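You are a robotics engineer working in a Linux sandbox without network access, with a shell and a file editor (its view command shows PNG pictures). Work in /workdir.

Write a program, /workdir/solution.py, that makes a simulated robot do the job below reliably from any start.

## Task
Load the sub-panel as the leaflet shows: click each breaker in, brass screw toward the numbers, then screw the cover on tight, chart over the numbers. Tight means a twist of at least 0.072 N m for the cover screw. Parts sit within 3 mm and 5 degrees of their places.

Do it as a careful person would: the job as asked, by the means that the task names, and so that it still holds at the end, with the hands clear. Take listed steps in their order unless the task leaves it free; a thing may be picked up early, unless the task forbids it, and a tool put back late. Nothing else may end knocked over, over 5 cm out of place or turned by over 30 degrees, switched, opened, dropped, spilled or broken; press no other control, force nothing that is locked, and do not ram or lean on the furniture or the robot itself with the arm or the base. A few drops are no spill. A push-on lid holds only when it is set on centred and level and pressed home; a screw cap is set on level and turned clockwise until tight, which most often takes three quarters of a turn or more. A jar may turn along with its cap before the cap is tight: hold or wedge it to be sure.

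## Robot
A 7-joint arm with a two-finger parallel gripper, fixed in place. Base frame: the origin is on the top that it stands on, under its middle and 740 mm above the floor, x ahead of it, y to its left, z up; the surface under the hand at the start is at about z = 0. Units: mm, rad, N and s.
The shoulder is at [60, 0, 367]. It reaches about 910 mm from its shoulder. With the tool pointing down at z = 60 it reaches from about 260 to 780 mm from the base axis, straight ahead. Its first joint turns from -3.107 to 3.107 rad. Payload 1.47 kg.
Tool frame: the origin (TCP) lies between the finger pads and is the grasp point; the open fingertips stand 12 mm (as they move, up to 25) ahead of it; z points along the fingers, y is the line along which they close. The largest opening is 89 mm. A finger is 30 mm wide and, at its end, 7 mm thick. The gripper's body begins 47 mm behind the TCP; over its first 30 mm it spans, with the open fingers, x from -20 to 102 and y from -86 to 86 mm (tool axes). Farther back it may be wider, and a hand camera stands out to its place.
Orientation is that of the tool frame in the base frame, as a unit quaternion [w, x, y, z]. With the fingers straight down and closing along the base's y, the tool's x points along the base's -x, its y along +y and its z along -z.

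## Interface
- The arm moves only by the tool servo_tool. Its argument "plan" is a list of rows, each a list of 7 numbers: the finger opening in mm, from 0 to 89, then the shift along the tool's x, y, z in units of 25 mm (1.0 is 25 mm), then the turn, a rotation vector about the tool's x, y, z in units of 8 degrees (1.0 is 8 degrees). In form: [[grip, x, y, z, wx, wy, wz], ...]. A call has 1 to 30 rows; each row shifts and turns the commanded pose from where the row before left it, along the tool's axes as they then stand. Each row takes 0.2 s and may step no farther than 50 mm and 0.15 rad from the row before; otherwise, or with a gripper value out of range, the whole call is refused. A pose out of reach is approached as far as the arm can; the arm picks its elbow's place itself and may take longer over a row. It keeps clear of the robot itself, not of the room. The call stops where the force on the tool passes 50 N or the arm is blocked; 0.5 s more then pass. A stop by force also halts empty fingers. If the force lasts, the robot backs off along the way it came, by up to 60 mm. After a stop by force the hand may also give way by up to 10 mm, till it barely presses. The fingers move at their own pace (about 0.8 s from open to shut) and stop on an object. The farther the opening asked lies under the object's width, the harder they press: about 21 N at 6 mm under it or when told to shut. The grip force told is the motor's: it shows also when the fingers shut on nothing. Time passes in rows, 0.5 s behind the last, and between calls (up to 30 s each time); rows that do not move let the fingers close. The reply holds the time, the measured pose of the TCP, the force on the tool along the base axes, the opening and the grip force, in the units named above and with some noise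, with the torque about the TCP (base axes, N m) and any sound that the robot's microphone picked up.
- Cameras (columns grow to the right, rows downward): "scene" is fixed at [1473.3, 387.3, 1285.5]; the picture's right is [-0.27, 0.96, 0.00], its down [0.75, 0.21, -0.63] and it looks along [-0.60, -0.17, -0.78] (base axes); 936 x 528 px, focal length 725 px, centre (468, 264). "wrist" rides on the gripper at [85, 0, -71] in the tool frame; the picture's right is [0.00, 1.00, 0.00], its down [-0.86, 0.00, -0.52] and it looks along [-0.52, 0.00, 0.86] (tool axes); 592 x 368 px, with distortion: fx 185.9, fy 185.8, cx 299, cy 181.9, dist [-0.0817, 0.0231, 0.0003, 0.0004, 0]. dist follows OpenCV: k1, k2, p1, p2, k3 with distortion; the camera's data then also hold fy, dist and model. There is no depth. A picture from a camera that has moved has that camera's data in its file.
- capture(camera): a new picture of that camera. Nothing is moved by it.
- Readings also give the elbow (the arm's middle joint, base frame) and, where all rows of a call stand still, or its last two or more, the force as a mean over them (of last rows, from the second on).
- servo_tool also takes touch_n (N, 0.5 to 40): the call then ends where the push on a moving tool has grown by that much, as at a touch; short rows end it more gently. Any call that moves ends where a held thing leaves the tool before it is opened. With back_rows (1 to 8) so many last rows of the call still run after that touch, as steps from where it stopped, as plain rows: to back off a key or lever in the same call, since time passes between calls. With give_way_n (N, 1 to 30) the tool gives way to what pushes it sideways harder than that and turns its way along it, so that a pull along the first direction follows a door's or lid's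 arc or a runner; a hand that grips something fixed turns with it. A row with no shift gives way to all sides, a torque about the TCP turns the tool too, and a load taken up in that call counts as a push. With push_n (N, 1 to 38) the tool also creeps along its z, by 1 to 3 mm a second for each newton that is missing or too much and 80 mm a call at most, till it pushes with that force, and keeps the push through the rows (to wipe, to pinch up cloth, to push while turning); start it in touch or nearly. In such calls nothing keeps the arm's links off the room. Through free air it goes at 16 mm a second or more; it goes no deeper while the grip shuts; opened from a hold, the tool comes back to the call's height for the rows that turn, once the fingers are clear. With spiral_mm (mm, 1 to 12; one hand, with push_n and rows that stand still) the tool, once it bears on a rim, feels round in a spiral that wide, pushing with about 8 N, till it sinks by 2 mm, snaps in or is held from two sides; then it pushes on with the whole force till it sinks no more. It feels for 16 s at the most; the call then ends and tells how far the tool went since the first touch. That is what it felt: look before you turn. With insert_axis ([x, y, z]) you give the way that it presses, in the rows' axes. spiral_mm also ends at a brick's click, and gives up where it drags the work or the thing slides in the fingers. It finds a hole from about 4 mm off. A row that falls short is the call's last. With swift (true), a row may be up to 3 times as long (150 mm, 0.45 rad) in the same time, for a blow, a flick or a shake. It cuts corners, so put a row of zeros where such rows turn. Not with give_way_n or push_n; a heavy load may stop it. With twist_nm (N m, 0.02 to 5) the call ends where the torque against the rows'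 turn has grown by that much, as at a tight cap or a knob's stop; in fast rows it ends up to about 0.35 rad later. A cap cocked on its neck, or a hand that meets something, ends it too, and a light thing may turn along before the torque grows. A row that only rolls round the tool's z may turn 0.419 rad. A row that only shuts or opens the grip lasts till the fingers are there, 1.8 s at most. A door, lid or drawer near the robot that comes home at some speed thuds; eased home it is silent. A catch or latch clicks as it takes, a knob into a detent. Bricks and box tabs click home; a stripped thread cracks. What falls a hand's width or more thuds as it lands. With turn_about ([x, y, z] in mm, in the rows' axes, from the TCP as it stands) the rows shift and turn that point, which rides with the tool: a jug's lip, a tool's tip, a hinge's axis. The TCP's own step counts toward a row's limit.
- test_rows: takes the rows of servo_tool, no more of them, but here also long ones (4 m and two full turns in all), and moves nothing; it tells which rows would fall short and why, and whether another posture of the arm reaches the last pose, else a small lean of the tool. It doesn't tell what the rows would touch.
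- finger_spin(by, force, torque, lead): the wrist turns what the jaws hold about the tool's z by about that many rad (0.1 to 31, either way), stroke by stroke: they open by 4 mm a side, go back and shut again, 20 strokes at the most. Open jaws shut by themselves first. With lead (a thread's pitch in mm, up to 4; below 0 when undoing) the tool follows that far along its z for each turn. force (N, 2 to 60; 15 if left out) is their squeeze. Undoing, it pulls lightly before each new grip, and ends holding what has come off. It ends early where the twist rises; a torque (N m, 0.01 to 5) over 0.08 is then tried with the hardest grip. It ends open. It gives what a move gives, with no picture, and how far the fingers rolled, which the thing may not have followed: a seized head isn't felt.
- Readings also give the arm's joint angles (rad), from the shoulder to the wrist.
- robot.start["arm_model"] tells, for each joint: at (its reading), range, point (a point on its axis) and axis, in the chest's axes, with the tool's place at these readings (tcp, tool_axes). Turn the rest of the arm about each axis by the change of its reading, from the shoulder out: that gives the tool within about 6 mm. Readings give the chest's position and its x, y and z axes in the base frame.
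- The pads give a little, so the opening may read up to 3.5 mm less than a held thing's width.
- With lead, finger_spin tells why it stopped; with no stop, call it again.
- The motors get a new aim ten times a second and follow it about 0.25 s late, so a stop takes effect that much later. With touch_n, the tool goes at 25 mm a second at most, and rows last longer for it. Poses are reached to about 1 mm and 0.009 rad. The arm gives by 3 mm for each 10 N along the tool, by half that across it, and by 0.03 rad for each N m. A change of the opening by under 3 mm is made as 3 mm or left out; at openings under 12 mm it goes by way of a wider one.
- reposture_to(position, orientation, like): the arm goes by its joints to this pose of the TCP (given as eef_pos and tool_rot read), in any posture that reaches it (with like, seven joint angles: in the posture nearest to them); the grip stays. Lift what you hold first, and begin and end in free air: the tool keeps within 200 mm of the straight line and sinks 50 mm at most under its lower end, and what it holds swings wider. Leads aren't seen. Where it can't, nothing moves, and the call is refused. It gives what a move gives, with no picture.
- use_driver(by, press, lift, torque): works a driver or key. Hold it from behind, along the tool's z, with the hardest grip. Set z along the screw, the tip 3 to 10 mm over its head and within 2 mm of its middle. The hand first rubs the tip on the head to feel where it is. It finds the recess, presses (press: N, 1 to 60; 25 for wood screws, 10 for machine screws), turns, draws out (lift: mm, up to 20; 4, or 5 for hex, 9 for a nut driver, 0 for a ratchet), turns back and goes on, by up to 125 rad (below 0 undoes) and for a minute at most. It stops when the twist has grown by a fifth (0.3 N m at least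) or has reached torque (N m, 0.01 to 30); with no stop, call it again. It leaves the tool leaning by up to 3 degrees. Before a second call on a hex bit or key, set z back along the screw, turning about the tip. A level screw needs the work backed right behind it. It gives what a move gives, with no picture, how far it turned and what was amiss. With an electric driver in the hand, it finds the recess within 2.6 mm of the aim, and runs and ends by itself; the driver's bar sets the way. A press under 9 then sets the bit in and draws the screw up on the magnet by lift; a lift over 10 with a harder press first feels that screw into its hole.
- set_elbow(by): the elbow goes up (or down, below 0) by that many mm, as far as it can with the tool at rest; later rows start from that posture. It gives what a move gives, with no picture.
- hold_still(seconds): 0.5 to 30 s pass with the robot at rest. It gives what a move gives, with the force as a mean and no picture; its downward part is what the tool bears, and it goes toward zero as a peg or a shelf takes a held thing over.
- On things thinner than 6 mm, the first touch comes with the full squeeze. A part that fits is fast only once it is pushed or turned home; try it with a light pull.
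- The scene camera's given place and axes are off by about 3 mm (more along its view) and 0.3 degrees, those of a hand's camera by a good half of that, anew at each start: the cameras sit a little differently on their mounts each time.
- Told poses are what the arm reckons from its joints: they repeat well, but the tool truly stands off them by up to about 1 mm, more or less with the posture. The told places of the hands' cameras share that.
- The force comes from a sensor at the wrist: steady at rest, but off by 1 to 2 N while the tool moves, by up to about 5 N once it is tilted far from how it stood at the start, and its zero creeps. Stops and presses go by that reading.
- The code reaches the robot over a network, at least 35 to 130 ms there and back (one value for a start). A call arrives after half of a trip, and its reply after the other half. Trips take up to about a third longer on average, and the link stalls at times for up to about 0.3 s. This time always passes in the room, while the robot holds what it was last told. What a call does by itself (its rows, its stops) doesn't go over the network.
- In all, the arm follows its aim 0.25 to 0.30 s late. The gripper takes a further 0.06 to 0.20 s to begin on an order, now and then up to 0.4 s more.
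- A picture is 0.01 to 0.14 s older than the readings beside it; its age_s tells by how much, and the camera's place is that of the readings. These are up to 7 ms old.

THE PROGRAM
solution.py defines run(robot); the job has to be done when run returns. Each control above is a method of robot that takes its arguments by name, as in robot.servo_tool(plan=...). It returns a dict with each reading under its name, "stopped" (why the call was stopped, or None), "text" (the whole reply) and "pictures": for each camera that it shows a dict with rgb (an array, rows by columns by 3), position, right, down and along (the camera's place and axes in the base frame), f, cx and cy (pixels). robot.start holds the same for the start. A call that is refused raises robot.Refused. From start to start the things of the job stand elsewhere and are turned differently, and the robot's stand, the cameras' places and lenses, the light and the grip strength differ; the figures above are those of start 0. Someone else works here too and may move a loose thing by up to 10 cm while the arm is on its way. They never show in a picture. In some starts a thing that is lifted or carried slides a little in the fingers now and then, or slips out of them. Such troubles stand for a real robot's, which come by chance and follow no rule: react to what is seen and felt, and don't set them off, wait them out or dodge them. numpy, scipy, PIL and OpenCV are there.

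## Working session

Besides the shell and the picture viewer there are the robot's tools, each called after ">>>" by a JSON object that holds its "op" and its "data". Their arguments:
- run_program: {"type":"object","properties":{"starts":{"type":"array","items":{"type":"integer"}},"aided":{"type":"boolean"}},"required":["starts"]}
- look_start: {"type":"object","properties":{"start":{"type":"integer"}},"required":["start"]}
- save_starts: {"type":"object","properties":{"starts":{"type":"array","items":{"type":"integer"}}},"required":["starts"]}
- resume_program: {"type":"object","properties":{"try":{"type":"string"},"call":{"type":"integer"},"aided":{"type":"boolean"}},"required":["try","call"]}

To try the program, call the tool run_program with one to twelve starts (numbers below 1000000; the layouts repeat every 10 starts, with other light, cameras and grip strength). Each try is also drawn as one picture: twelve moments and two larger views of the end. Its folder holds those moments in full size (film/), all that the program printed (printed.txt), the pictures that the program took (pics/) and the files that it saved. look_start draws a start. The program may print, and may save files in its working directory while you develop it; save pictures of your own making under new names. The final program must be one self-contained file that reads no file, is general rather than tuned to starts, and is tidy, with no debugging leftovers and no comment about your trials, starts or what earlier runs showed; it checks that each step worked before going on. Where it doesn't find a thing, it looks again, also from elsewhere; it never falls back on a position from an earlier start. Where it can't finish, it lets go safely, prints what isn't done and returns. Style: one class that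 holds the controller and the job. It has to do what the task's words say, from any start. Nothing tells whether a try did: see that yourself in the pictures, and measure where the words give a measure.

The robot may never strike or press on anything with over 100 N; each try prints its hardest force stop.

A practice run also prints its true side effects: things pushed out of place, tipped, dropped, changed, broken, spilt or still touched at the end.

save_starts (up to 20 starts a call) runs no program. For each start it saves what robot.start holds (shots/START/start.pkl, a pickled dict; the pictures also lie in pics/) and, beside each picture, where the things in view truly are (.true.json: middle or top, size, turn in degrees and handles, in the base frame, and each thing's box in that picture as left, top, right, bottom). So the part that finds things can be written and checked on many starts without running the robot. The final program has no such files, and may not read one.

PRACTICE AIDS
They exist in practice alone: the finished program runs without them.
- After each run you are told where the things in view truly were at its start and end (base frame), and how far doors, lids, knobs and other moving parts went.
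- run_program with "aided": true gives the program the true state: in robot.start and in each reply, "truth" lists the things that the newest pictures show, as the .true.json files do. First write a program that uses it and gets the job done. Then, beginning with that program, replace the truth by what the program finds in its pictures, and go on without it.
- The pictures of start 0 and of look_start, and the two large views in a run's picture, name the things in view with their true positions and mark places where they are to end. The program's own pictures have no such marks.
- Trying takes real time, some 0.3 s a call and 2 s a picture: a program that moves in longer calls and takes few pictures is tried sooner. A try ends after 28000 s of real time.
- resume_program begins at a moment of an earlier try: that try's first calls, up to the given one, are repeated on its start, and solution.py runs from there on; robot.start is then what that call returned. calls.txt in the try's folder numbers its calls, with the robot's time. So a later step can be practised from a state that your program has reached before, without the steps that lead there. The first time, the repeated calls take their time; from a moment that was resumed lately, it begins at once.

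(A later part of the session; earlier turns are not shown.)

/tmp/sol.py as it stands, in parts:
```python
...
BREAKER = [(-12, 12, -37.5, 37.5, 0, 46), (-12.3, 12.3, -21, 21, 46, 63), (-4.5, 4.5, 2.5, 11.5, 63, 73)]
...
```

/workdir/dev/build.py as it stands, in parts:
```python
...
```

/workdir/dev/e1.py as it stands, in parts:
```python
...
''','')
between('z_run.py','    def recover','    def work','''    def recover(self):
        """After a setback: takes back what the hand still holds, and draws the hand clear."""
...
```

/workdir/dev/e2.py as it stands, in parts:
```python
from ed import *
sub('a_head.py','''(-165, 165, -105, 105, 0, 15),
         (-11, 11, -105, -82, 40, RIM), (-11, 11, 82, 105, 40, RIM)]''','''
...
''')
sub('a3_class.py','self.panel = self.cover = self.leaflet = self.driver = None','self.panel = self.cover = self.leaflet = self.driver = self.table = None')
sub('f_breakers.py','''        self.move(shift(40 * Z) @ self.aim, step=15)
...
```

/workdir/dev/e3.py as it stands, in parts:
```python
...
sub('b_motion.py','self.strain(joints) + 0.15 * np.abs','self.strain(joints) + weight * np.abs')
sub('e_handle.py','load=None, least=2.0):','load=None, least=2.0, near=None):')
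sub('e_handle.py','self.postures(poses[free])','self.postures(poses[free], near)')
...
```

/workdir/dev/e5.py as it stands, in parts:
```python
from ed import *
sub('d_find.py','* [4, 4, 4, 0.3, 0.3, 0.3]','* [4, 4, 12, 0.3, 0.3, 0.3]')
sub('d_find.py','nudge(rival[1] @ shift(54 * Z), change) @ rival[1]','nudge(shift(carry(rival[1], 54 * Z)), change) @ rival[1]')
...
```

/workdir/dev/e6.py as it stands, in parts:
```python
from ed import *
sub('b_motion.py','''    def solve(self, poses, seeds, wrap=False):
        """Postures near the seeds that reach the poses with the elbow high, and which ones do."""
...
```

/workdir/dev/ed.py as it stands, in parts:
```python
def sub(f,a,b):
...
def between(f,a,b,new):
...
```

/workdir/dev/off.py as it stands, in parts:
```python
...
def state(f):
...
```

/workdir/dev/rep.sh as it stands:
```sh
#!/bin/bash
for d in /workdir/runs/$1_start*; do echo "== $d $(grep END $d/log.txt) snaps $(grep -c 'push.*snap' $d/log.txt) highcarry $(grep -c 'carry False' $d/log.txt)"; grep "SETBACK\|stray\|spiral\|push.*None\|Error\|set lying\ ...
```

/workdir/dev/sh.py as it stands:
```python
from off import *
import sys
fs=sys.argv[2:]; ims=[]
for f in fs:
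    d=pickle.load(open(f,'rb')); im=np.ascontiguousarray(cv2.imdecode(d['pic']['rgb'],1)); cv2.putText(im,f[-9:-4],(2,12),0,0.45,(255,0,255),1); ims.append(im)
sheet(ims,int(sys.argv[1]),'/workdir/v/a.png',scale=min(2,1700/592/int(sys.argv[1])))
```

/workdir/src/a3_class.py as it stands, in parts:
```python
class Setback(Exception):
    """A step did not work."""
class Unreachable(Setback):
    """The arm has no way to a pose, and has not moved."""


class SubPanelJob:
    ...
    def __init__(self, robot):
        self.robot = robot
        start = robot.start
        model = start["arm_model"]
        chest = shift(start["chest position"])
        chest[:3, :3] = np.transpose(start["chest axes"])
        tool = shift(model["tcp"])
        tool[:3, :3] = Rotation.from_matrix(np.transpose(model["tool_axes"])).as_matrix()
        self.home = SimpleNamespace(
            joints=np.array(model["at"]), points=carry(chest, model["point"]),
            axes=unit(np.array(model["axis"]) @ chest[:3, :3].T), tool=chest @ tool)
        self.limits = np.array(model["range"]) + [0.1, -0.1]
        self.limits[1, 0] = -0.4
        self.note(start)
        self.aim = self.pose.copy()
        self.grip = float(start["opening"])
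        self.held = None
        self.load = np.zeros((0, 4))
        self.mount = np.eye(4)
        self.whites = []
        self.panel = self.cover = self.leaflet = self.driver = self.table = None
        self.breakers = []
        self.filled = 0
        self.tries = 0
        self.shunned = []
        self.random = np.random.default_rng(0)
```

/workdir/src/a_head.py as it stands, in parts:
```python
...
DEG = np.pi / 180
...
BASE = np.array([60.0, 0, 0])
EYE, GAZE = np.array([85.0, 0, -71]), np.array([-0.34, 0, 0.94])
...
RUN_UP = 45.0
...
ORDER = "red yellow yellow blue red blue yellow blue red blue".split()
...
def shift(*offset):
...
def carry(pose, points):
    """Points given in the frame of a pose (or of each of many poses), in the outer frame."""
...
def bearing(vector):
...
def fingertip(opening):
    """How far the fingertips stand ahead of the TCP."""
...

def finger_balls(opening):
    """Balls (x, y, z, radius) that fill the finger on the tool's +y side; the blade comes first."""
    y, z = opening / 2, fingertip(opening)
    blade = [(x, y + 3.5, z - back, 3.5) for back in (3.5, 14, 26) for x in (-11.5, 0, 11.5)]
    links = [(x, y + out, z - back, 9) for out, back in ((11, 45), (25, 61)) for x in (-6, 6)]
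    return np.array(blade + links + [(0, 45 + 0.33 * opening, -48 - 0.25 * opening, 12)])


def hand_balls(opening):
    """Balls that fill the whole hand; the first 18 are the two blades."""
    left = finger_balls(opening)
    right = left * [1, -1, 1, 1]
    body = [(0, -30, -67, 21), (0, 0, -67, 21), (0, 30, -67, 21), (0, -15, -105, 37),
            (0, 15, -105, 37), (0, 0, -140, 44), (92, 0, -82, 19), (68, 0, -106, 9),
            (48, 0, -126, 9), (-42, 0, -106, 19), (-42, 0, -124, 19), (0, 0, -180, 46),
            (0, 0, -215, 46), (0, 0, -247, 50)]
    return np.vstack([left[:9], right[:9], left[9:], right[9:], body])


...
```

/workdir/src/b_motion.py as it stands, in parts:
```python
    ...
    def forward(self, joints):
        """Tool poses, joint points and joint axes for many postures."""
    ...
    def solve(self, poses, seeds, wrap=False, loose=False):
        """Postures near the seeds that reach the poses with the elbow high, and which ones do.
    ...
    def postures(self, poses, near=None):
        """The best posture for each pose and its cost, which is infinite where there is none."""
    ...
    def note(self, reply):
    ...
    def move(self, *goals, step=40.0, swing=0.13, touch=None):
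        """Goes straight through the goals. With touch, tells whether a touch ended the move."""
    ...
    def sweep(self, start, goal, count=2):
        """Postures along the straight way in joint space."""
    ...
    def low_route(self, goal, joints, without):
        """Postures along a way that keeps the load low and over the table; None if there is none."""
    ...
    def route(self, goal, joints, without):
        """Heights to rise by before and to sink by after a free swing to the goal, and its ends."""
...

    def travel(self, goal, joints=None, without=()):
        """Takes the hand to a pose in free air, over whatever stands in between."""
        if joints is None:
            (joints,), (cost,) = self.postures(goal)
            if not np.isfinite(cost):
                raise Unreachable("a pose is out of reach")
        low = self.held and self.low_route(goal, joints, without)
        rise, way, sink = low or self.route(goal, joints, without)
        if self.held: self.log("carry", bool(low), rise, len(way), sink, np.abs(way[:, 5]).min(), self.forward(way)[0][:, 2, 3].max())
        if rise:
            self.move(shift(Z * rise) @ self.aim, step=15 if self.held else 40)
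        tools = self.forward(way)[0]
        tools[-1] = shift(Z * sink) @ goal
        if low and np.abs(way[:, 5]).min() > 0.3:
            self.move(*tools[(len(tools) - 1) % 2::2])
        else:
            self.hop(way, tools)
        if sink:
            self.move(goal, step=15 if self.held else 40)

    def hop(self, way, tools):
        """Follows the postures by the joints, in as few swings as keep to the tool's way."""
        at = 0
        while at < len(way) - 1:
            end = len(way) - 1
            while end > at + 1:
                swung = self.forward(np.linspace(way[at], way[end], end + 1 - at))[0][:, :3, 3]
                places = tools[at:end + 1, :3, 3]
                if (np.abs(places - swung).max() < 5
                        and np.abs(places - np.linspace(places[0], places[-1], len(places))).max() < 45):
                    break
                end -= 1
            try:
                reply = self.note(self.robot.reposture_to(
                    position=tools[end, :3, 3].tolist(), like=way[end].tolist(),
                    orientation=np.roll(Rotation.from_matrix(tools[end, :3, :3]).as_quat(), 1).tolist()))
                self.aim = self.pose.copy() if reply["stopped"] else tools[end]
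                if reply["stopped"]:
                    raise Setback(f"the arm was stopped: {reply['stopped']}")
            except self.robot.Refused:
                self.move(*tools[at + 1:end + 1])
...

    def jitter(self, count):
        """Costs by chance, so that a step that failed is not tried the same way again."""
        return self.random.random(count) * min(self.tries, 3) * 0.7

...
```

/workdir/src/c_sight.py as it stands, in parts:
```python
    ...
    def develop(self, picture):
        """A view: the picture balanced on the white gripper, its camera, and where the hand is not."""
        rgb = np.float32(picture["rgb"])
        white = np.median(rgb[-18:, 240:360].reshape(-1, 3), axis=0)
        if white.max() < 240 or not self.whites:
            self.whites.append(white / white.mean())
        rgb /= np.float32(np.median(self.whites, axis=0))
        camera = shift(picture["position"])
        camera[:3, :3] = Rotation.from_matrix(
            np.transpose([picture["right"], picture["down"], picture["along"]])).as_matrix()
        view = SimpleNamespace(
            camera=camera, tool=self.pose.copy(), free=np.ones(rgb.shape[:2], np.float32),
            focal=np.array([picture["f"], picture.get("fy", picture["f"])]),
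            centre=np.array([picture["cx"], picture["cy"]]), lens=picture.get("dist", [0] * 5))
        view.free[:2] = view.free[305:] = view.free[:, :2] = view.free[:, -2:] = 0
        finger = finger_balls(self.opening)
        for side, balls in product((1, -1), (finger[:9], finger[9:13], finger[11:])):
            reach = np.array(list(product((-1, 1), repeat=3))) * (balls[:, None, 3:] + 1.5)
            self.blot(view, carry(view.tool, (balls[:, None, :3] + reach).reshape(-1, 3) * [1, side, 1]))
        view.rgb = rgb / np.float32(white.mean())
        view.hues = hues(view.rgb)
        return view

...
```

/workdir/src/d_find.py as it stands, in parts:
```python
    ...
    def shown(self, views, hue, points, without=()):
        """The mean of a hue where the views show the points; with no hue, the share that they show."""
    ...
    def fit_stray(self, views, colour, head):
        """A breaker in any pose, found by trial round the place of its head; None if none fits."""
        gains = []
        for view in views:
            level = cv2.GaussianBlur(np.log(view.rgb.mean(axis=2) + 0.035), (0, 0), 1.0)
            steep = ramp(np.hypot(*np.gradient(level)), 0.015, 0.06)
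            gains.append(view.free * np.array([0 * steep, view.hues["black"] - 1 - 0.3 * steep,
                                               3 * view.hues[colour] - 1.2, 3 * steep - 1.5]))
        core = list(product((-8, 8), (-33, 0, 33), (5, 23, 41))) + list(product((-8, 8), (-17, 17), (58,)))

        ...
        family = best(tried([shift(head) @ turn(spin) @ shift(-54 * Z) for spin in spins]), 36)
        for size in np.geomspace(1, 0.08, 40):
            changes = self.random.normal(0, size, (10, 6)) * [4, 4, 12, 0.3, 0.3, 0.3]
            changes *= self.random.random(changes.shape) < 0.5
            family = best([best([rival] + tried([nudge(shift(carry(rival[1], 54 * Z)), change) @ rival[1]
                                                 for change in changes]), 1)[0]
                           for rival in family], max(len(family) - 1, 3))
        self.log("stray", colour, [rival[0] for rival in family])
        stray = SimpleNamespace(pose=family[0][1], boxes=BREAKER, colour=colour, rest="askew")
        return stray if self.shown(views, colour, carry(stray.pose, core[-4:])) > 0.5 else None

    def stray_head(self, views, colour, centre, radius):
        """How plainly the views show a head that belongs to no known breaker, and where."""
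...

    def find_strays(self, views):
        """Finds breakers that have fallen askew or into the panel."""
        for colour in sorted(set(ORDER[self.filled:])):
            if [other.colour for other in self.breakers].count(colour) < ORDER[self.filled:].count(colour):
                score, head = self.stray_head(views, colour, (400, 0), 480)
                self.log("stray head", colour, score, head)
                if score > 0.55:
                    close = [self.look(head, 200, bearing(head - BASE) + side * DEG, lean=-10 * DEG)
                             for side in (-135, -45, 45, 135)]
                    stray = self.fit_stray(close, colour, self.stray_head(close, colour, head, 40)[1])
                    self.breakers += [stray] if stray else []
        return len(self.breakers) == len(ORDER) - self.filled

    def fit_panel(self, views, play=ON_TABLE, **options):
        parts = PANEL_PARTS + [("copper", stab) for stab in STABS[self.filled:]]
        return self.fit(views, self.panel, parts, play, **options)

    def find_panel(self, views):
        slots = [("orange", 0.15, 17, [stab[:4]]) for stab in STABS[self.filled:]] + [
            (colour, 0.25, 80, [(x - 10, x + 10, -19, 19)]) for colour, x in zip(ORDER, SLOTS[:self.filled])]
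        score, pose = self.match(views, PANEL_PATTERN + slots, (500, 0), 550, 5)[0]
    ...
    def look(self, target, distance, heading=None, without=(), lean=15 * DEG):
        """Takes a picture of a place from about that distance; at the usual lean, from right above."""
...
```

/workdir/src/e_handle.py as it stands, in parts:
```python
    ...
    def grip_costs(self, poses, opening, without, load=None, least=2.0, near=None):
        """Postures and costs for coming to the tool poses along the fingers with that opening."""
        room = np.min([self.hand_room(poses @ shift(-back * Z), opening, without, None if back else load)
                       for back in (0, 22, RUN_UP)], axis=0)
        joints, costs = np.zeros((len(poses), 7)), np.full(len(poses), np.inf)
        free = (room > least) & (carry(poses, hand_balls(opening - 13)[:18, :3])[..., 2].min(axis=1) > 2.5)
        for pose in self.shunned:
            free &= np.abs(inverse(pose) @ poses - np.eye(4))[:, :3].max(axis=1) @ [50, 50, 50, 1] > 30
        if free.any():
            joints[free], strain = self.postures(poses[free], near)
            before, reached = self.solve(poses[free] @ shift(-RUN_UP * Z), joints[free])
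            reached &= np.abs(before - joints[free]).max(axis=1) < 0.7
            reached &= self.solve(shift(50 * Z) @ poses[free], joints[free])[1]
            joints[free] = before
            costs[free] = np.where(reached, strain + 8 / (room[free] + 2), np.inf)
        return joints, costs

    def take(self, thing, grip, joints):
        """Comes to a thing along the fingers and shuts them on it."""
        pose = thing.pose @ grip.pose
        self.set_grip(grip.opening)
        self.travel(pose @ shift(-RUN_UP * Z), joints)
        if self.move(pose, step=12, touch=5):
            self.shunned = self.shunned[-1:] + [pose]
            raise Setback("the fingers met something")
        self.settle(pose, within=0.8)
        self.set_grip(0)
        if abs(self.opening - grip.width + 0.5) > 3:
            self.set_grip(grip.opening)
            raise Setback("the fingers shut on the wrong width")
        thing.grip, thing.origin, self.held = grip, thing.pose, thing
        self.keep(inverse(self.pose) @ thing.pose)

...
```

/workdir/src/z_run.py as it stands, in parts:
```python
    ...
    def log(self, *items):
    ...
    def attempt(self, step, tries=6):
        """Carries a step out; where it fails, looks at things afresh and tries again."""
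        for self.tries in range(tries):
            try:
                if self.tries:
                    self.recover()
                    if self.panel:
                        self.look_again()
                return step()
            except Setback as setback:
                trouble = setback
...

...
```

```bash
cd /workdir/dev; cat > /tmp/e.py <<'EOF'
from ed import *
between('a_head.py','def finger_balls','def hand_balls','''def finger_balls(opening):
    """Balls (x, y, z, radius) that fill the finger on the tool's +y side; the blade comes first."""
    y, z = opening / 2, fingertip(opening)
    blade = [(side * (15 - radius), y + radius, z - back, radius)
             for back, radius in ((3.5, 3.5), (13, 4.4), (24, 5.7), (35, 7)) for side in (-1, 0, 1)]
    links = [(x, y + out, z - back, 9) for out, back in ((11, 46), (25, 61)) for x in (-6, 6)]
    return np.array(blade + links + [(0, 45 + 0.33 * opening, -48 - 0.25 * opening, 12)])


''')
sub('a_head.py','the first 18 are the two blades','the first 18 are the ends of the two blades')
sub('c_sight.py','(finger[:9], finger[9:13], finger[11:])','(finger[:12], finger[12:16], finger[14:])')
between('b_motion.py','    def travel(','    def jitter','''    def travel(self, goal, joints=None, without=()):
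        """Takes the hand to a pose in free air, over whatever stands in between."""
        if joints is None:
            (joints,), (cost,) = self.postures(goal)
            if not np.isfinite(cost):
                raise Unreachable("a pose is out of reach")
        for _ in range(3):
            low = self.held and self.low_route(goal, joints, without)
            rise, way, sink = low or self.route(goal, joints, without)
            if rise:
                self.move(shift(Z * rise) @ self.aim, step=15 if self.held else 40)
            if np.abs(self.joints - way[0]).max() < 0.25 or low:
                break
        if self.held: self.log("carry", bool(low), rise, len(way), sink, np.abs(way[:, 5]).min(), self.forward(way)[0][:, 2, 3].max())
        tools = self.forward(way)[0]
        tools[-1] = shift(Z * sink) @ goal
        if low and np.abs(way[:, 5]).min() > 0.3:
            self.move(*tools[(len(tools) - 1) % 2::2])
        else:
            self.hop(way, tools)
        if sink:
            self.move(goal, step=15 if self.held else 40)

    def keeps_to(self, joints, tools):
        """Whether a swing by the joints to that posture takes the hand through these poses."""
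        swung = carry(self.forward(self.sweep(self.joints, joints, len(tools)))[0], [0 * Z, EYE]).reshape(-1, 6)
        places = carry(tools, [0 * Z, EYE]).reshape(-1, 6)
        shares = np.linspace(0, len(places) - 1, len(swung))
        places = np.transpose([np.interp(shares, np.arange(len(places)), column) for column in places.T])
        return (np.abs(places - swung).max() < 8
                and np.abs(places - np.linspace(places[0], places[-1], len(places)))[:, :3].max() < 45)

    def swing_to(self, pose, joints):
        """Goes to a pose by the joints; tells whether the robot agreed to."""
        try:
            reply = self.note(self.robot.reposture_to(
                position=pose[:3, 3].tolist(), like=joints.tolist(),
                orientation=np.roll(Rotation.from_matrix(pose[:3, :3]).as_quat(), 1).tolist()))
        except self.robot.Refused:
            return False
        self.aim = self.pose.copy() if reply["stopped"] else pose
        if reply["stopped"]:
            raise Setback(f"the arm was stopped: {reply['stopped']}")
        return True

    def hop(self, way, tools):
        """Follows the postures by the joints, in as few swings as keep to the tool's way."""
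        at = 0
        while at < len(way) - 1:
            end = next((end for end in range(len(way) - 1, at, -1)
                        if self.keeps_to(way[end], tools[at:end + 1])), None)
            if not (end and self.swing_to(tools[end], way[end])):
                self.log("no hop", at, end, len(way), self.joints - way[at])
                end = end or min(at + 4, len(way) - 1)
                self.move(*tools[at + 1:end + 1])
            at = end

''')
sub('a3_class.py','The arm has no way to a pose, and has not moved.','The arm has no way to a pose.')
sub('e_handle.py','''            joints[free] = before
            costs[free] = np.where(reached, strain + 8 / (room[free] + 2), np.inf)''','''            strain += 2 * ~self.solve(shift(150 * Z) @ poses[free] @ shift(-RUN_UP * Z), before)[1]
            joints[free] = before
            costs[free] = np.where(reached, strain + 8 / (room[free] + 2), np.inf)''')
sub('e_handle.py','''        self.travel(pose @ shift(-RUN_UP * Z), joints)
        if self.move(pose, step=12, touch=5):
            self.shunned = self.shunned[-1:] + [pose]
            raise Setback("the fingers met something")
''','''        self.shunned.append(pose)
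        self.travel(pose @ shift(-RUN_UP * Z), joints)
        if self.move(pose, step=12, touch=5):
            raise Setback("the fingers met something")
        self.shunned.pop()
''')
sub('z_run.py','''        for self.tries in range(tries):
            try:''','''        self.shunned = []
        for self.tries in range(tries):
            try:''')
between('d_find.py','    def find_strays','    def fit_panel','''    def find_strays(self, views):
        """Finds breakers that have fallen askew, against others or into the panel."""
        for colour in sorted(set(ORDER[self.filled:])):
            known = [other.colour for other in self.breakers].count(colour)
            for _ in range(ORDER[self.filled:].count(colour) - known):
                score, head = self.stray_head(views, colour, (400, 0), 480)
                self.log("stray head", colour, score, head)
                if score < 0.55:
                    break
                unknown = SimpleNamespace(pose=shift(head * [1, 1, 0]), boxes=[(-45, 45, -45, 45, 0, 90)], colour=None)
                self.breakers.append(unknown)
                try:
                    close = [self.look(head, 220, bearing(head - BASE) + side * DEG, [unknown], -10 * DEG)
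                             for side in (-135, -45, 45, 135)]
                finally:
                    self.breakers.pop()
                self.breakers.append(self.fit_stray(close, colour, self.stray_head(close, colour, head, 40)[1]))
        return len(self.breakers) == len(ORDER) - self.filled

''')
EOF
python3 /tmp/e.py; grep -n "SETBACK\|stray\|breakers " ../runs/023_start35/log.txt | cut -c1-170
```

```text
6:42 t68 SETBACK the fingers met something
9:64 t92 breakers 10 of 10
14:75 t122 SETBACK the arm was stopped: stopped in row 18: the held thing left the tool; the commanded pose is now the measured one
17:96 t146 breakers 10 of 10
26:124 t196 SETBACK a breaker is not where it was
29:145 t218 stray head red 1.0 [ 343. -366.   43.]
30:157 t247 stray red [4216.7  4200.91 4190.77]
31:166 t265 stray head red 1.0 [ 343. -366.   43.]
32:179 t296 stray red [3610.36 3588.42 3545.05]
33:179 t296 breakers 9 of 10
38:200 t334 SETBACK a breaker is not where it was
41:221 t358 stray head red 1.0 [ 382. -240.   43.]
42:233 t386 stray red [4636.78 4626.56 4585.89]
43:233 t386 breakers 10 of 10Traceback (most recent call last):
  File "/tmp/e.py", line 1, in <module>
    from ed import *
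ModuleNotFoundError: No module named 'ed'
```

```bash
cd /workdir/dev; cat >> /tmp/e.py <<'EOF'
sub('d_find.py','''        stray = SimpleNamespace(pose=family[0][1], boxes=BREAKER, colour=colour, rest="askew")
        return stray if self.shown(views, colour, carry(stray.pose, core[-4:])) > 0.5 else None
''','''        return SimpleNamespace(pose=family[0][1], boxes=BREAKER, colour=colour, rest="askew")
''')
sub('d_find.py','A breaker in any pose, found by trial round the place of its head; None if none fits.','A breaker in any pose, found by trial round the place of its head.')
EOF
PYTHONPATH=. python3 /tmp/e.py && python3 build.py && python3 -c "
from off import *
j=state('/workdir/runs/023_start35/ck_729.pkl'); print(j.joints, j.cover.pose, j.panel.pose)
print(j.keeps_to(j.joints+0.1, j.forward(j.sweep(j.joints,j.joints+0.1))[0]))"
```

```text
[ 0.14  0.74  0.03  1.47 -0.02  0.92 -0.61] [[  0.7    0.72  -0.   748.57]
 [ -0.72   0.7   -0.   327.06]
 [ -0.     0.     1.    18.41]
 [  0.     0.     0.     1.  ]] [[  0.71  -0.71   0.   604.98]
 [  0.71   0.71   0.    17.85]
 [  0.     0.     1.     0.  ]
 [  0.     0.     0.     1.  ]]
True
```

>>> {"op": "run_program", "data": {"starts": [40,41,42,43,44,46,47], "aided": true}}

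```text
start 40: the program ran to its end; ended at 483 s after 278 calls; force stops 0; side effects: none; picture: runs/024_start40/film.png
truly, at the start (base frame, mm): grey sub-panel middle [605.0, 89.0, 33.0], turned 45.0 degrees; sub-panel cover middle [741.0, 437.0, 29.0], turned 119.0 degrees; twenty amp breaker middle [294.0, -316.0, 12.0], turned -46.0 degrees; ground fault breaker middle [362.0, -12.0, 12.0], turned 56.0 degrees; ground fault breaker middle [339.0, 141.0, 12.0], turned 40.0 degrees; fifteen amp breaker middle [460.0, 206.0, 12.0], turned 157.0 degrees; twenty amp breaker middle [530.0, -163.0, 12.0], turned 58.0 degrees; fifteen amp breaker middle [357.0, -209.0, 12.0], turned -41.0 degrees; ground fault breaker middle [185.0, -74.0, 37.0], turned -30.0 degrees; fifteen amp breaker middle [268.0, 62.0, 12.0], turned 53.0 degrees; twenty amp breaker middle [463.0, -264.0, 12.0], turned 166.0 degrees; fifteen amp breaker middle [343.0, -111.0, 37.0], turned 43.0 degrees; cover screw middle [436.0, -345.0, 4.0], turned -75.0 degrees; cover screw middle [408.0, 82.0, 4.0], turned 0.0 degrees; cross screwdriver middle [727.0, -30.0, 15.0], turned 51.0 degrees; leaflet middle [277.0, 314.0, 133.0], turned 43.0 degrees
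truly, at the end (base frame, mm): grey sub-panel middle [605.0, 89.0, 33.0], turned 45.0 degrees; sub-panel cover middle [741.0, 437.0, 29.0], turned 119.0 degrees; twenty amp breaker middle [294.0, -316.0, 12.0], turned -46.0 degrees; ground fault breaker middle [362.0, -12.0, 12.0], turned 56.0 degrees; ground fault breaker middle [339.0, 141.0, 12.0], turned 40.0 degrees; fifteen amp breaker middle [460.0, 206.0, 12.0], turned 157.0 degrees; twenty amp breaker middle [530.0, -163.0, 12.0], turned 58.0 degrees; fifteen amp breaker middle [356.0, -212.0, 12.0], turned -43.0 degrees; ground fault breaker middle [185.0, -74.0, 37.0], turned -30.0 degrees; fifteen amp breaker middle [268.0, 62.0, 12.0], turned 53.0 degrees; twenty amp breaker middle [397.0, -143.0, 35.0], turned 153.0 degrees; fifteen amp breaker middle [337.0, -103.0, 37.0], turned 42.0 degrees; cover screw middle [408.0, 82.0, 4.0], turned 0.0 degrees
breaker, view)
    ~~~~~~~~~~~~~^^^^^^^^^^^^^^^
  File "solution.py", line 1243, in set_anew
    raise Setback("no place to set the breaker down")
<run_path>.Setback: no place to set the breaker down

filled 0 calls 278

start 41: the program ran to its end; ended at 815 s after 511 calls; force stops 0; side effects: none; picture: runs/024_start41/film.png
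truly, at the start (base frame, mm): grey sub-panel middle [576.0, 122.0, 33.0], turned 45.0 degrees; sub-panel cover middle [741.0, 464.0, 29.0], turned 154.0 degrees; twenty amp breaker middle [301.0, -309.0, 12.0], turned 114.0 degrees; ground fault breaker middle [335.0, 136.0, 12.0], turned -14.0 degrees; ground fault breaker middle [459.0, -141.0, 12.0], turned -6.0 degrees; fifteen amp breaker middle [295.0, 29.0, 12.0], turned -134.0 degrees; twenty amp breaker middle [294.0, -142.0, 12.0], turned -121.0 degrees; fifteen amp breaker middle [501.0, -211.0, 12.0], turned -21.0 degrees; ground fault breaker middle [379.0, -45.0, 12.0], turned 98.0 degrees; fifteen amp breaker middle [407.0, 221.0, 12.0], turned -42.0 degrees; twenty amp breaker middle [434.0, -279.0, 12.0], turned 157.0 degrees; fifteen amp breaker middle [207.0, -191.0, 12.0], turned -160.0 degrees; cover screw middle [260.0, -248.0, 4.0], turned -46.0 degrees; cross screwdriver middle [661.0, -36.0, 15.0], turned 42.0 degrees
truly, at the end (base frame, mm): grey sub-panel middle [576.0, 122.0, 33.0], turned 45.0 degrees; sub-panel cover middle [741.0, 464.0, 29.0], turned 154.0 degrees; twenty amp breaker middle [495.0, 41.0, 53.0], turned 45.0 degrees; ground fault breaker middle [603.0, 149.0, 53.0], turned 45.0 degrees; ground fault breaker middle [531.0, 77.0, 53.0], turned 45.0 degrees; fifteen amp breaker middle [549.0, 95.0, 53.0], turned 45.0 degrees; twenty amp breaker middle [567.0, 113.0, 53.0], turned 45.0 degrees; fifteen amp breaker middle [621.0, 167.0, 53.0], turned 45.0 degrees; ground fault breaker middle [513.0, 59.0, 53.0], turned 45.0 degrees; fifteen amp breaker middle [657.0, 203.0, 53.0], turned 45.0 degrees; twenty amp breaker middle [639.0, 185.0, 53.0], turned 45.0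 degrees; fifteen amp breaker middle [585.0, 131.0, 53.0], turned 45.0 degrees; cover screw middle [260.0, -249.0, 3.0], turned -99.0 degrees; cross screwdriver middle [661.0, -36.0, 15.0], turned 42.0 degrees; leaflet middle [278.0, 366.0, 133.0], turned 42.0 degrees
filled 10 calls 510

start 42: the program ran to its end; ended at 763 s after 511 calls; force stops 0; side effects: none; picture: runs/024_start42/film.png
truly, at the start (base frame, mm): grey sub-panel middle [534.0, -184.0, 33.0], turned 95.0 degrees; sub-panel cover middle [895.0, -140.0, 26.0], turned -66.0 degrees; twenty amp breaker middle [3.0, -406.0, 12.0], turned 94.0 degrees; ground fault breaker middle [131.0, -453.0, 12.0], turned -86.0 degrees; ground fault breaker middle [331.0, -164.0, 12.0], turned -37.0 degrees; fifteen amp breaker middle [201.0, -141.0, 37.0], turned 0.0 degrees; twenty amp breaker middle [196.0, -43.0, 12.0], turned 3.0 degrees; fifteen amp breaker middle [217.0, -337.0, 12.0], turned 174.0 degrees; ground fault breaker middle [211.0, -234.0, 12.0], turned 177.0 degrees; fifteen amp breaker middle [331.0, -282.0, 12.0], turned 125.0 degrees; twenty amp breaker middle [107.0, -329.0, 37.0], turned 91.0 degrees; fifteen amp breaker middle [295.0, -401.0, 12.0], turned 2.0 degrees; leaflet middle [379.0, 129.0, 133.0], turned 0.0 degrees; cross screwdriver middle [473.0, -404.0, 15.0], turned 7.0 degrees
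truly, at the end (base frame, mm): grey sub-panel middle [534.0, -184.0, 33.0], turned 95.0 degrees; sub-panel cover middle [895.0, -140.0, 26.0], turned -66.0 degrees; twenty amp breaker middle [535.0, -197.0, 53.0], turned 95.0 degrees; ground fault breaker middle [540.0, -248.0, 53.0], turned 95.0 degrees; ground fault breaker middle [531.0, -147.0, 53.0], turned 95.0 degrees; fifteen amp breaker middle [538.0, -222.0, 53.0], turned 94.0 degrees; twenty amp breaker middle [526.0, -96.0, 53.0], turned 95.0 degrees; fifteen amp breaker middle [529.0, -121.0, 53.0], turned 95.0 degrees; ground fault breaker middle [542.0, -273.0, 53.0], turned 95.0 degrees; fifteen amp breaker middle [524.0, -71.0, 53.0], turned 95.0 degrees; twenty amp breaker middle [544.0, -298.0, 53.0], turned 95.0 degrees; fifteen amp breaker middle [533.0, -172.0, 53.0], turned 95.0 degrees; leaflet middle [379.0, 129.0, 133.0], turned 0.0 degrees; cross screwdriver middle [473.0, -404.0, 15.0], turned 7.0 degrees
filled 10 calls 509

start 43: the program ran to its end; ended at 785 s after 495 calls; force stops 0; side effects: none; picture: runs/024_start43/film.png
truly, at the start (base frame, mm): grey sub-panel middle [605.0, 18.0, 33.0], turned 45.0 degrees; sub-panel cover middle [812.0, 270.0, 29.0], turned -58.0 degrees; twenty amp breaker middle [510.0, -275.0, 12.0], turned -71.0 degrees; ground fault breaker middle [326.0, -431.0, 12.0], turned -120.0 degrees; ground fault breaker middle [354.0, -70.0, 12.0], turned -60.0 degrees; fifteen amp breaker middle [216.0, -258.0, 37.0], turned 130.0 degrees; twenty amp breaker middle [440.0, 138.0, 12.0], turned 77.0 degrees; fifteen amp breaker middle [289.0, -316.0, 12.0], turned -51.0 degrees; ground fault breaker middle [444.0, -151.0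, 12.0], turned -24.0 degrees; fifteen amp breaker middle [339.0, 62.0, 12.0], turned 105.0 degrees; twenty amp breaker middle [450.0, -382.0, 12.0], turned -84.0 degrees; fifteen amp breaker middle [326.0, -214.0, 12.0], turned -38.0 degrees; cover screw middle [360.0, -275.0, 4.0], turned 46.0 degrees; cover screw middle [397.0, 5.0, 4.0], turned -72.0 degrees
truly, at the end (base frame, mm): grey sub-panel middle [605.0, 18.0, 33.0], turned 45.0 degrees; sub-panel cover middle [812.0, 270.0, 29.0], turned -58.0 degrees; twenty amp breaker middle [524.0, -63.0, 53.0], turned 45.0 degrees; ground fault breaker middle [542.0, -45.0, 53.0], turned 45.0 degrees; ground fault breaker middle [560.0, -27.0, 53.0], turned 45.0 degrees; fifteen amp breaker middle [578.0, -9.0, 53.0], turned 45.0 degrees; twenty amp breaker middle [668.0, 81.0, 53.0], turned 45.0 degrees; fifteen amp breaker middle [650.0, 63.0, 53.0], turned 45.0 degrees; ground fault breaker middle [632.0, 45.0, 53.0], turned 45.0 degrees; fifteen amp breaker middle [614.0, 27.0, 53.0], turned 45.0 degrees; twenty amp breaker middle [596.0, 9.0, 53.0], turned 45.0 degrees; fifteen amp breaker middle [686.0, 99.0, 53.0], turned 45.0 degrees; cross screwdriver middle [753.0, -54.0, 15.0], turned 41.0 degrees; leaflet middle [319.0, 293.0, 133.0], turned 46.0 degrees
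filled 10 calls 494

start 44: the program ran to its end; ended at 944 s after 598 calls; force stops 0; side effects: none; picture: runs/024_start44/film.png
truly, at the start (base frame, mm): grey sub-panel middle [573.0, 119.0, 33.0], turned 44.0 degrees; sub-panel cover middle [756.0, 476.0, 29.0], turned 44.0 degrees; twenty amp breaker middle [357.0, -172.0, 12.0], turned -21.0 degrees; ground fault breaker middle [260.0, 35.0, 12.0], turned -55.0 degrees; ground fault breaker middle [213.0, -181.0, 12.0], turned 135.0 degrees; fifteen amp breaker middle [545.0, -181.0, 12.0], turned 171.0 degrees; twenty amp breaker middle [465.0, -92.0, 12.0], turned -134.0 degrees; fifteen amp breaker middle [437.0, -143.0, 37.0], turned 43.0 degrees; ground fault breaker middle [472.0, 278.0, 12.0], turned 179.0 degrees; fifteen amp breaker middle [380.0, -20.0, 12.0], turned -93.0 degrees; twenty amp breaker middle [256.0, -293.0, 12.0], turned 67.0 degrees; fifteen amp breaker middle [295.0, -83.0, 12.0], turned -115.0 degrees; cover screw middle [320.0, -161.0, 4.0], turned 163.0 degrees; cover screw middle [323.0, 156.0, 4.0], turned -24.0 degrees; leaflet middle [347.0, 430.0, 133.0], turned 50.0 degrees; cross screwdriver middle [699.0, 13.0, 15.0], turned 55.0 degrees
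truly, at the end (base frame, mm): grey sub-panel middle [574.0, 119.0, 33.0], turned 44.0 degrees; sub-panel cover middle [756.0, 476.0, 29.0], turned 44.0 degrees; twenty amp breaker middle [638.0, 180.0, 53.0], turned 44.0 degrees; ground fault breaker middle [528.0, 75.0, 53.0], turned 44.0 degrees; ground fault breaker middle [509.0, 57.0, 53.0], turned 44.0 degrees; fifteen amp breaker middle [583.0, 128.0, 53.0], turned 44.0 degrees; twenty amp breaker middle [565.0, 110.0, 53.0], turned 44.0 degrees; fifteen amp breaker middle [546.0, 93.0, 53.0], turned 44.0 degrees; ground fault breaker middle [601.0, 145.0, 53.0], turned 44.0 degrees; fifteen amp breaker middle [656.0, 198.0, 53.0], turned 44.0 degrees; twenty amp breaker middle [491.0, 40.0, 53.0], turned 44.0 degrees; fifteen amp breaker middle [620.0, 163.0, 53.0], turned 44.0 degrees; cross screwdriver middle [699.0, 13.0, 15.0], turned 55.0 degrees; leaflet middle [347.0, 430.0, 133.0], turned 50.0 degrees
filled 10 calls 597

start 46: the program ran to its end; ended at 1000 s after 622 calls; force stops 0; side effects: none; picture: runs/024_start46/film.png
truly, at the start (base frame, mm): grey sub-panel middle [603.0, 31.0, 33.0], turned 43.0 degrees; sub-panel cover middle [792.0, 365.0, 29.0], turned 153.0 degrees; twenty amp breaker middle [512.0, -278.0, 12.0], turned 16.0 degrees; ground fault breaker middle [246.0, -252.0, 12.0], turned 144.0 degrees; ground fault breaker middle [477.0, -163.0, 37.0], turned 119.0 degrees; fifteen amp breaker middle [338.0, 26.0, 12.0], turned 94.0 degrees; twenty amp breaker middle [349.0, -464.0, 12.0], turned 53.0 degrees; fifteen amp breaker middle [417.0, -108.0, 12.0], turned 35.0 degrees; ground fault breaker middle [503.0, 195.0, 12.0], turned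 -75.0 degrees; fifteen amp breaker middle [217.0, -49.0, 12.0], turned -95.0 degrees; twenty amp breaker middle [444.0, -358.0, 12.0], turned -11.0 degrees; fifteen amp breaker middle [390.0, -231.0, 12.0], turned 121.0 degrees; cover screw middle [325.0, -375.0, 4.0], turned 61.0 degrees; cover screw middle [314.0, -174.0, 4.0], turned 130.0 degrees
truly, at the end (base frame, mm): grey sub-panel middle [603.0, 31.0, 33.0], turned 43.0 degrees; sub-panel cover middle [792.0, 365.0, 29.0], turned 153.0 degrees; twenty amp breaker middle [668.0, 92.0, 53.0], turned 42.0 degrees; ground fault breaker middle [557.0, -12.0, 53.0], turned 43.0 degrees; ground fault breaker middle [538.0, -29.0, 53.0], turned 43.0 degrees; fifteen amp breaker middle [575.0, 5.0, 53.0], turned 43.0 degrees; twenty amp breaker middle [520.0, -47.0, 53.0], turned 43.0 degrees; fifteen amp breaker middle [650.0, 74.0, 53.0], turned 43.0 degrees; ground fault breaker middle [631.0, 57.0, 53.0], turned 43.0 degrees; fifteen amp breaker middle [217.0, -49.0, 12.0], turned -95.0 degrees; twenty amp breaker middle [594.0, 22.0, 53.0], turned 43.0 degrees; fifteen amp breaker middle [613.0, 40.0, 53.0], turned 43.0 degrees; cross screwdriver middle [700.0, -116.0, 15.0], turned 59.0 degrees
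298, in load_slot
    breaker = self.choose_breaker()
  File "solution.py", line 1159, in choose_breaker
    raise Setback("no way to take the breaker")
<run_path>.Setback: no way to take the breaker

filled 9 calls 621

start 47: the program ran to its end; ended at 788 s after 489 calls; force stops 0; side effects: none; picture: runs/024_start47/film.png
truly, at the start (base frame, mm): grey sub-panel middle [600.0, 30.0, 33.0], turned 42.0 degrees; sub-panel cover middle [833.0, 232.0, 29.0], turned 131.0 degrees; twenty amp breaker middle [439.0, -351.0, 12.0], turned 99.0 degrees; ground fault breaker middle [294.0, -276.0, 37.0], turned 50.0 degrees; ground fault breaker middle [547.0, -203.0, 37.0], turned 52.0 degrees; fifteen amp breaker middle [442.0, -145.0, 12.0], turned 36.0 degrees; twenty amp breaker middle [279.0, 20.0, 12.0], turned 52.0 degrees; fifteen amp breaker middle [472.0, -249.0, 37.0], turned 43.0 degrees; ground fault breaker middle [531.0, 241.0, 12.0], turned -11.0 degrees; fifteen amp breaker middle [263.0, -323.0, 12.0], turned 52.0 degrees; twenty amp breaker middle [538.0, -301.0, 12.0], turned 13.0 degrees; fifteen amp breaker middle [346.0, -197.0, 12.0], turned -85.0 degrees; cover screw middle [413.0, 58.0, 4.0], turned -159.0 degrees; cover screw middle [333.0, -363.0, 4.0], turned -164.0 degrees
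truly, at the end (base frame, mm): grey sub-panel middle [601.0, 30.0, 33.0], turned 42.0 degrees; sub-panel cover middle [833.0, 232.0, 29.0], turned 131.0 degrees; twenty amp breaker middle [516.0, -47.0, 53.0], turned 42.0 degrees; ground fault breaker middle [554.0, -13.0, 53.0], turned 42.0 degrees; ground fault breaker middle [535.0, -30.0, 53.0], turned 42.0 degrees; fifteen amp breaker middle [685.0, 107.0, 53.0], turned 42.0 degrees; twenty amp breaker middle [666.0, 89.0, 53.0], turned 42.0 degrees; fifteen amp breaker middle [573.0, 4.0, 53.0], turned 42.0 degrees; ground fault breaker middle [629.0, 55.0, 53.0], turned 42.0 degrees; fifteen amp breaker middle [610.0, 38.0, 53.0], turned 42.0 degrees; twenty amp breaker middle [591.0, 21.0, 53.0], turned 42.0 degrees; fifteen amp breaker middle [648.0, 73.0, 53.0], turned 42.0 degrees; cover screw middle [333.0, -364.0, 3.0], turned -110.0 degrees; cross screwdriver middle [673.0, -111.0, 15.0], turned 42.0 degrees; leaflet middle [305.0, 271.0, 133.0], turned 46.0 degrees
filled 10 calls 487
```

```bash
cd /workdir; dev/rep.sh 024 110 9; grep -c "no hop" runs/024*/log.txt; grep -v "^  " runs/024_start40/log.txt | cut -c1-130 | head -40
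```

```text
== /workdir/runs/024_start40 278 t483 END 368.08 149.44 snaps 0 highcarry 0
67 t112 SETBACK the arm was stopped: stopped in row 12: the held thing left the tool; the commanded pose is no
88 t135 stray head red 0.56 [ 409. -126.   15.]
100 t165 stray red [-286.16 -291.14 -327.8 ]
100 t165 breakers 10 of 10
106 t178 SETBACK no place to set the breaker down
126 t202 stray head red 0.58 [ 412. -129.   15.]
138 t232 stray red [442.33 435.18 405.77]
138 t232 breakers 10 of 10
144 t246 SETBACK no place to set the breaker down
== /workdir/runs/024_start41 510 t815 END 409.27 63.8 snaps 10 highcarry 1
== /workdir/runs/024_start42 509 t763 END 415.06 72.15 snaps 10 highcarry 0
283 t427 SETBACK no free way there
304 t452 breakers 4 of 4
405 t608 set lying 130.0 75 [ 295.44 -115.78]
== /workdir/runs/024_start43 494 t785 END 407.81 66.49 snaps 10 highcarry 0
424 t678 SETBACK no free way there
445 t702 breakers 1 of 1
== /workdir/runs/024_start44 597 t944 END 467.77 90.48 snaps 10 highcarry 1
155 t267 SETBACK the arm was stopped: the held thing left the tool; the commanded pose is now the measured one
157 t269 SETBACK the arm was stopped: stopped in row 4: the held thing left the tool; the commanded pose is no
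178 t295 breakers 8 of 8
323 t528 set lying 90.0 42 [372.   171.51]
425 t692 SETBACK no free way there
446 t716 breakers 2 of 2
502 t804 set lying 110.0 75 [ 399.3  -154.63]
551 t876 SETBACK the arm was stopped: stopped in row 6: the held thing left the tool; the commanded pose is no
572 t898 breakers 1 of 1
== /workdir/runs/024_start46 621 t1000 END 509.96 106.66 snaps 9 highcarry 1
44 t77 SETBACK the arm was stopped: the held thing left the tool; the commanded pose is now the measured one
66 t103 breakers 10 of 10
313 t536 set lying 75.0 42 [408.    82.79]
341 t578 SETBACK the arm was stopped: stopped in row 24: the held thing left the tool; the commanded pose is n
363 t602 breakers 4 of 4
369 t620 set lying 90.0 75 [497.71 197.38]
516 t866 SETBACK no way to take the breaker
537 t891 breakers 1 of 1
537 t891 SETBACK no way to take the breaker
== /workdir/runs/024_start47 487 t788 END 421.05 90.48 snaps 10 highcarry 3
48 t90 SETBACK the fingers met something
70 t113 breakers 10 of 10
379 t611 SETBACK no free way there
401 t637 breakers 2 of 2
runs/024_start40/log.txt:0
runs/024_start41/log.txt:1
runs/024_start42/log.txt:2
runs/024_start43/log.txt:3
runs/024_start44/log.txt:1
runs/024_start46/log.txt:1
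runs/024_start47/log.txt:2
21 t24 find panel 0.89
33 t46 CHECKPOINT 33 filled 0
36 t62 inspect red lying 0.95 0.37 [-0.5  -0.44  0.  ]
36 t62 inspect blue lying 0.98 0.25 [-0.89  0.25  0.  ]
36 t62 inspect red lying 0.87 0.03 [-0.66 -0.93  0.  ]
36 t62 set upright 55.0 75 [ 479.18 -124.28]
43 t77 carry True 20.0 55 0.0 0.01 81.92
50 t85 held 0.73 [-0.87  0.02 -1.01] [-0.07  0.48 -0.08]
60 t100 inspect red upright 0.95 1.97 [-0.52  0.28 -0.  ]
60 t100 inspect red lying 0.66 0.44 [-1.22 -0.86  0.  ]
66 t109 carry True 20.0 45 0.0 0.4 179.3
67 t112 SETBACK the arm was stopped: stopped in row 12: the held thing left the tool; the commanded pose is now the measured one
88 t135 again 0.92 [ 1.01 -0.06  0.  ]
88 t135 again 0.83 [0.13 0.23 0.5 ]
88 t135 stray head red 0.56 [ 409. -126.   15.]
100 t165 stray red [-286.16 -291.14 -327.8 ]
100 t165 breakers 10 of 10
103 t175 inspect blue upright 0.81 1.01 [-0.49 -0.77  0.  ]
106 t178 SETBACK no place to set the breaker down
126 t202 again 0.91 [ 1.01 -0.09  0.  ]
126 t202 again 0.85 [ 0.13 -0.22  0.11]
126 t202 stray head red 0.58 [ 412. -129.   15.]
138 t232 stray red [442.33 435.18 405.77]
138 t232 breakers 10 of 10
141 t242 inspect blue upright 0.77 1.04 [-0.42 -1.1   0.  ]
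144 t246 SETBACK no place to set the breaker down
164 t270 again 0.91 [ 0.8  -0.19  0.  ]
164 t270 again 0.87 [0.08 0.2  0.25]
164 t270 stray head red 0.54 [ 409. -126.   15.]
173 t292 stray head red 0.59 [ 409. -126.   15.]
186 t324 stray red [250.24 218.37 199.86]
186 t324 breakers 10 of 10
189 t333 inspect blue upright 0.98 1.83 [-0.94 -1.87  0.  ]
192 t336 SETBACK no place to set the breaker down
212 t360 again 0.92 [ 0.88 -0.12  0.  ]
212 t360 again 0.86 [0.1  0.09 0.11]
212 t360 stray head red 0.54 [ 409. -126.   15.]
221 t380 stray head red 0.58 [ 409. -126.   15.]
234 t408 stray red [-1593.98 -1654.1  -1663.34]
234 t408 breakers 10 of 10
```

```bash
cd /workdir/dev; ls ../runs/024_start40/v0{08,09,10}*.pkl; python3 sh.py 3 ../runs/024_start40/v0{088,091,094,097,100,103}.pkl; grep -h "no hop" ../runs/024*/log.txt | cut -c1-120; for s in 42 43 44 47; do grep -B3 "no free way" ../runs/024_start$s/log.txt | cut -c1-100; done
```

```text
../runs/024_start40/v0082.pkl
../runs/024_start40/v0085.pkl
../runs/024_start40/v0088.pkl
../runs/024_start40/v0091.pkl
../runs/024_start40/v0094.pkl
../runs/024_start40/v0097.pkl
../runs/024_start40/v0100.pkl
../runs/024_start40/v0103.pkl
../runs/024_start40/v0106.pkl
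335 t532 no hop 0 24 45 [ 0.03  0.   -0.02  0.    0.01  0.01  0.  ]
170 t256 no hop 0 12 79 [ 0.15  0.01 -0.11 -0.01 -0.01 -0.01  0.06]
245 t371 no hop 9 18 39 [ 0.01  0.   -0.01  0.    0.01 -0.    0.  ]
88 t148 no hop 15 25 31 [ 0.02 -0.   -0.02  0.    0.01 -0.01 -0.01]
89 t150 no hop 25 None 31 [-0.87  0.22  0.88  0.16  0.32  0.58 -0.63]
90 t152 no hop 29 None 31 [-0.91  0.31  0.87  0.16  0.24  0.71 -0.64]
134 t232 no hop 0 22 35 [ 0.01 -0.   -0.01  0.    0.01  0.   -0.01]
438 t736 no hop 0 25 34 [-0.02 -0.    0.02  0.   -0.   -0.    0.01]
294 t473 no hop 0 24 32 [-0.07  0.    0.07 -0.   -0.01  0.01  0.  ]
341 t551 no hop 0 25 31 [ 0.05  0.   -0.06 -0.    0.   -0.01 -0.  ]
282 t425 inspect yellow lying 0.96 0.22 [1.97 0.97 0.  ]
282 t425 inspect blue lying 0.99 0.39 [ 3.22 -1.32  0.  ]
282 t425 set upright 60.0 42 [ 393.54 -326.06]
283 t427 SETBACK no free way there
419 t671 CHECKPOINT 419 filled 9
423 t675 inspect blue lying 0.95 0.52 [-1.74  0.23  0.  ]
423 t675 set upright 55.0 75 [ 389.01 -316.84]
424 t678 SETBACK no free way there
420 t683 CHECKPOINT 420 filled 8
424 t689 inspect red lying 0.99 0.3 [-0.67 -0.06  0.  ]
424 t689 set upright 55.0 75 [ 299.83 -212.85]
425 t692 SETBACK no free way there
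375 t606 CHECKPOINT 375 filled 8
378 t609 inspect red lying 0.94 0.56 [0.72 0.33 0.  ]
378 t609 set upright 50.0 42 [321.56 -96.76]
379 t611 SETBACK no free way there
```

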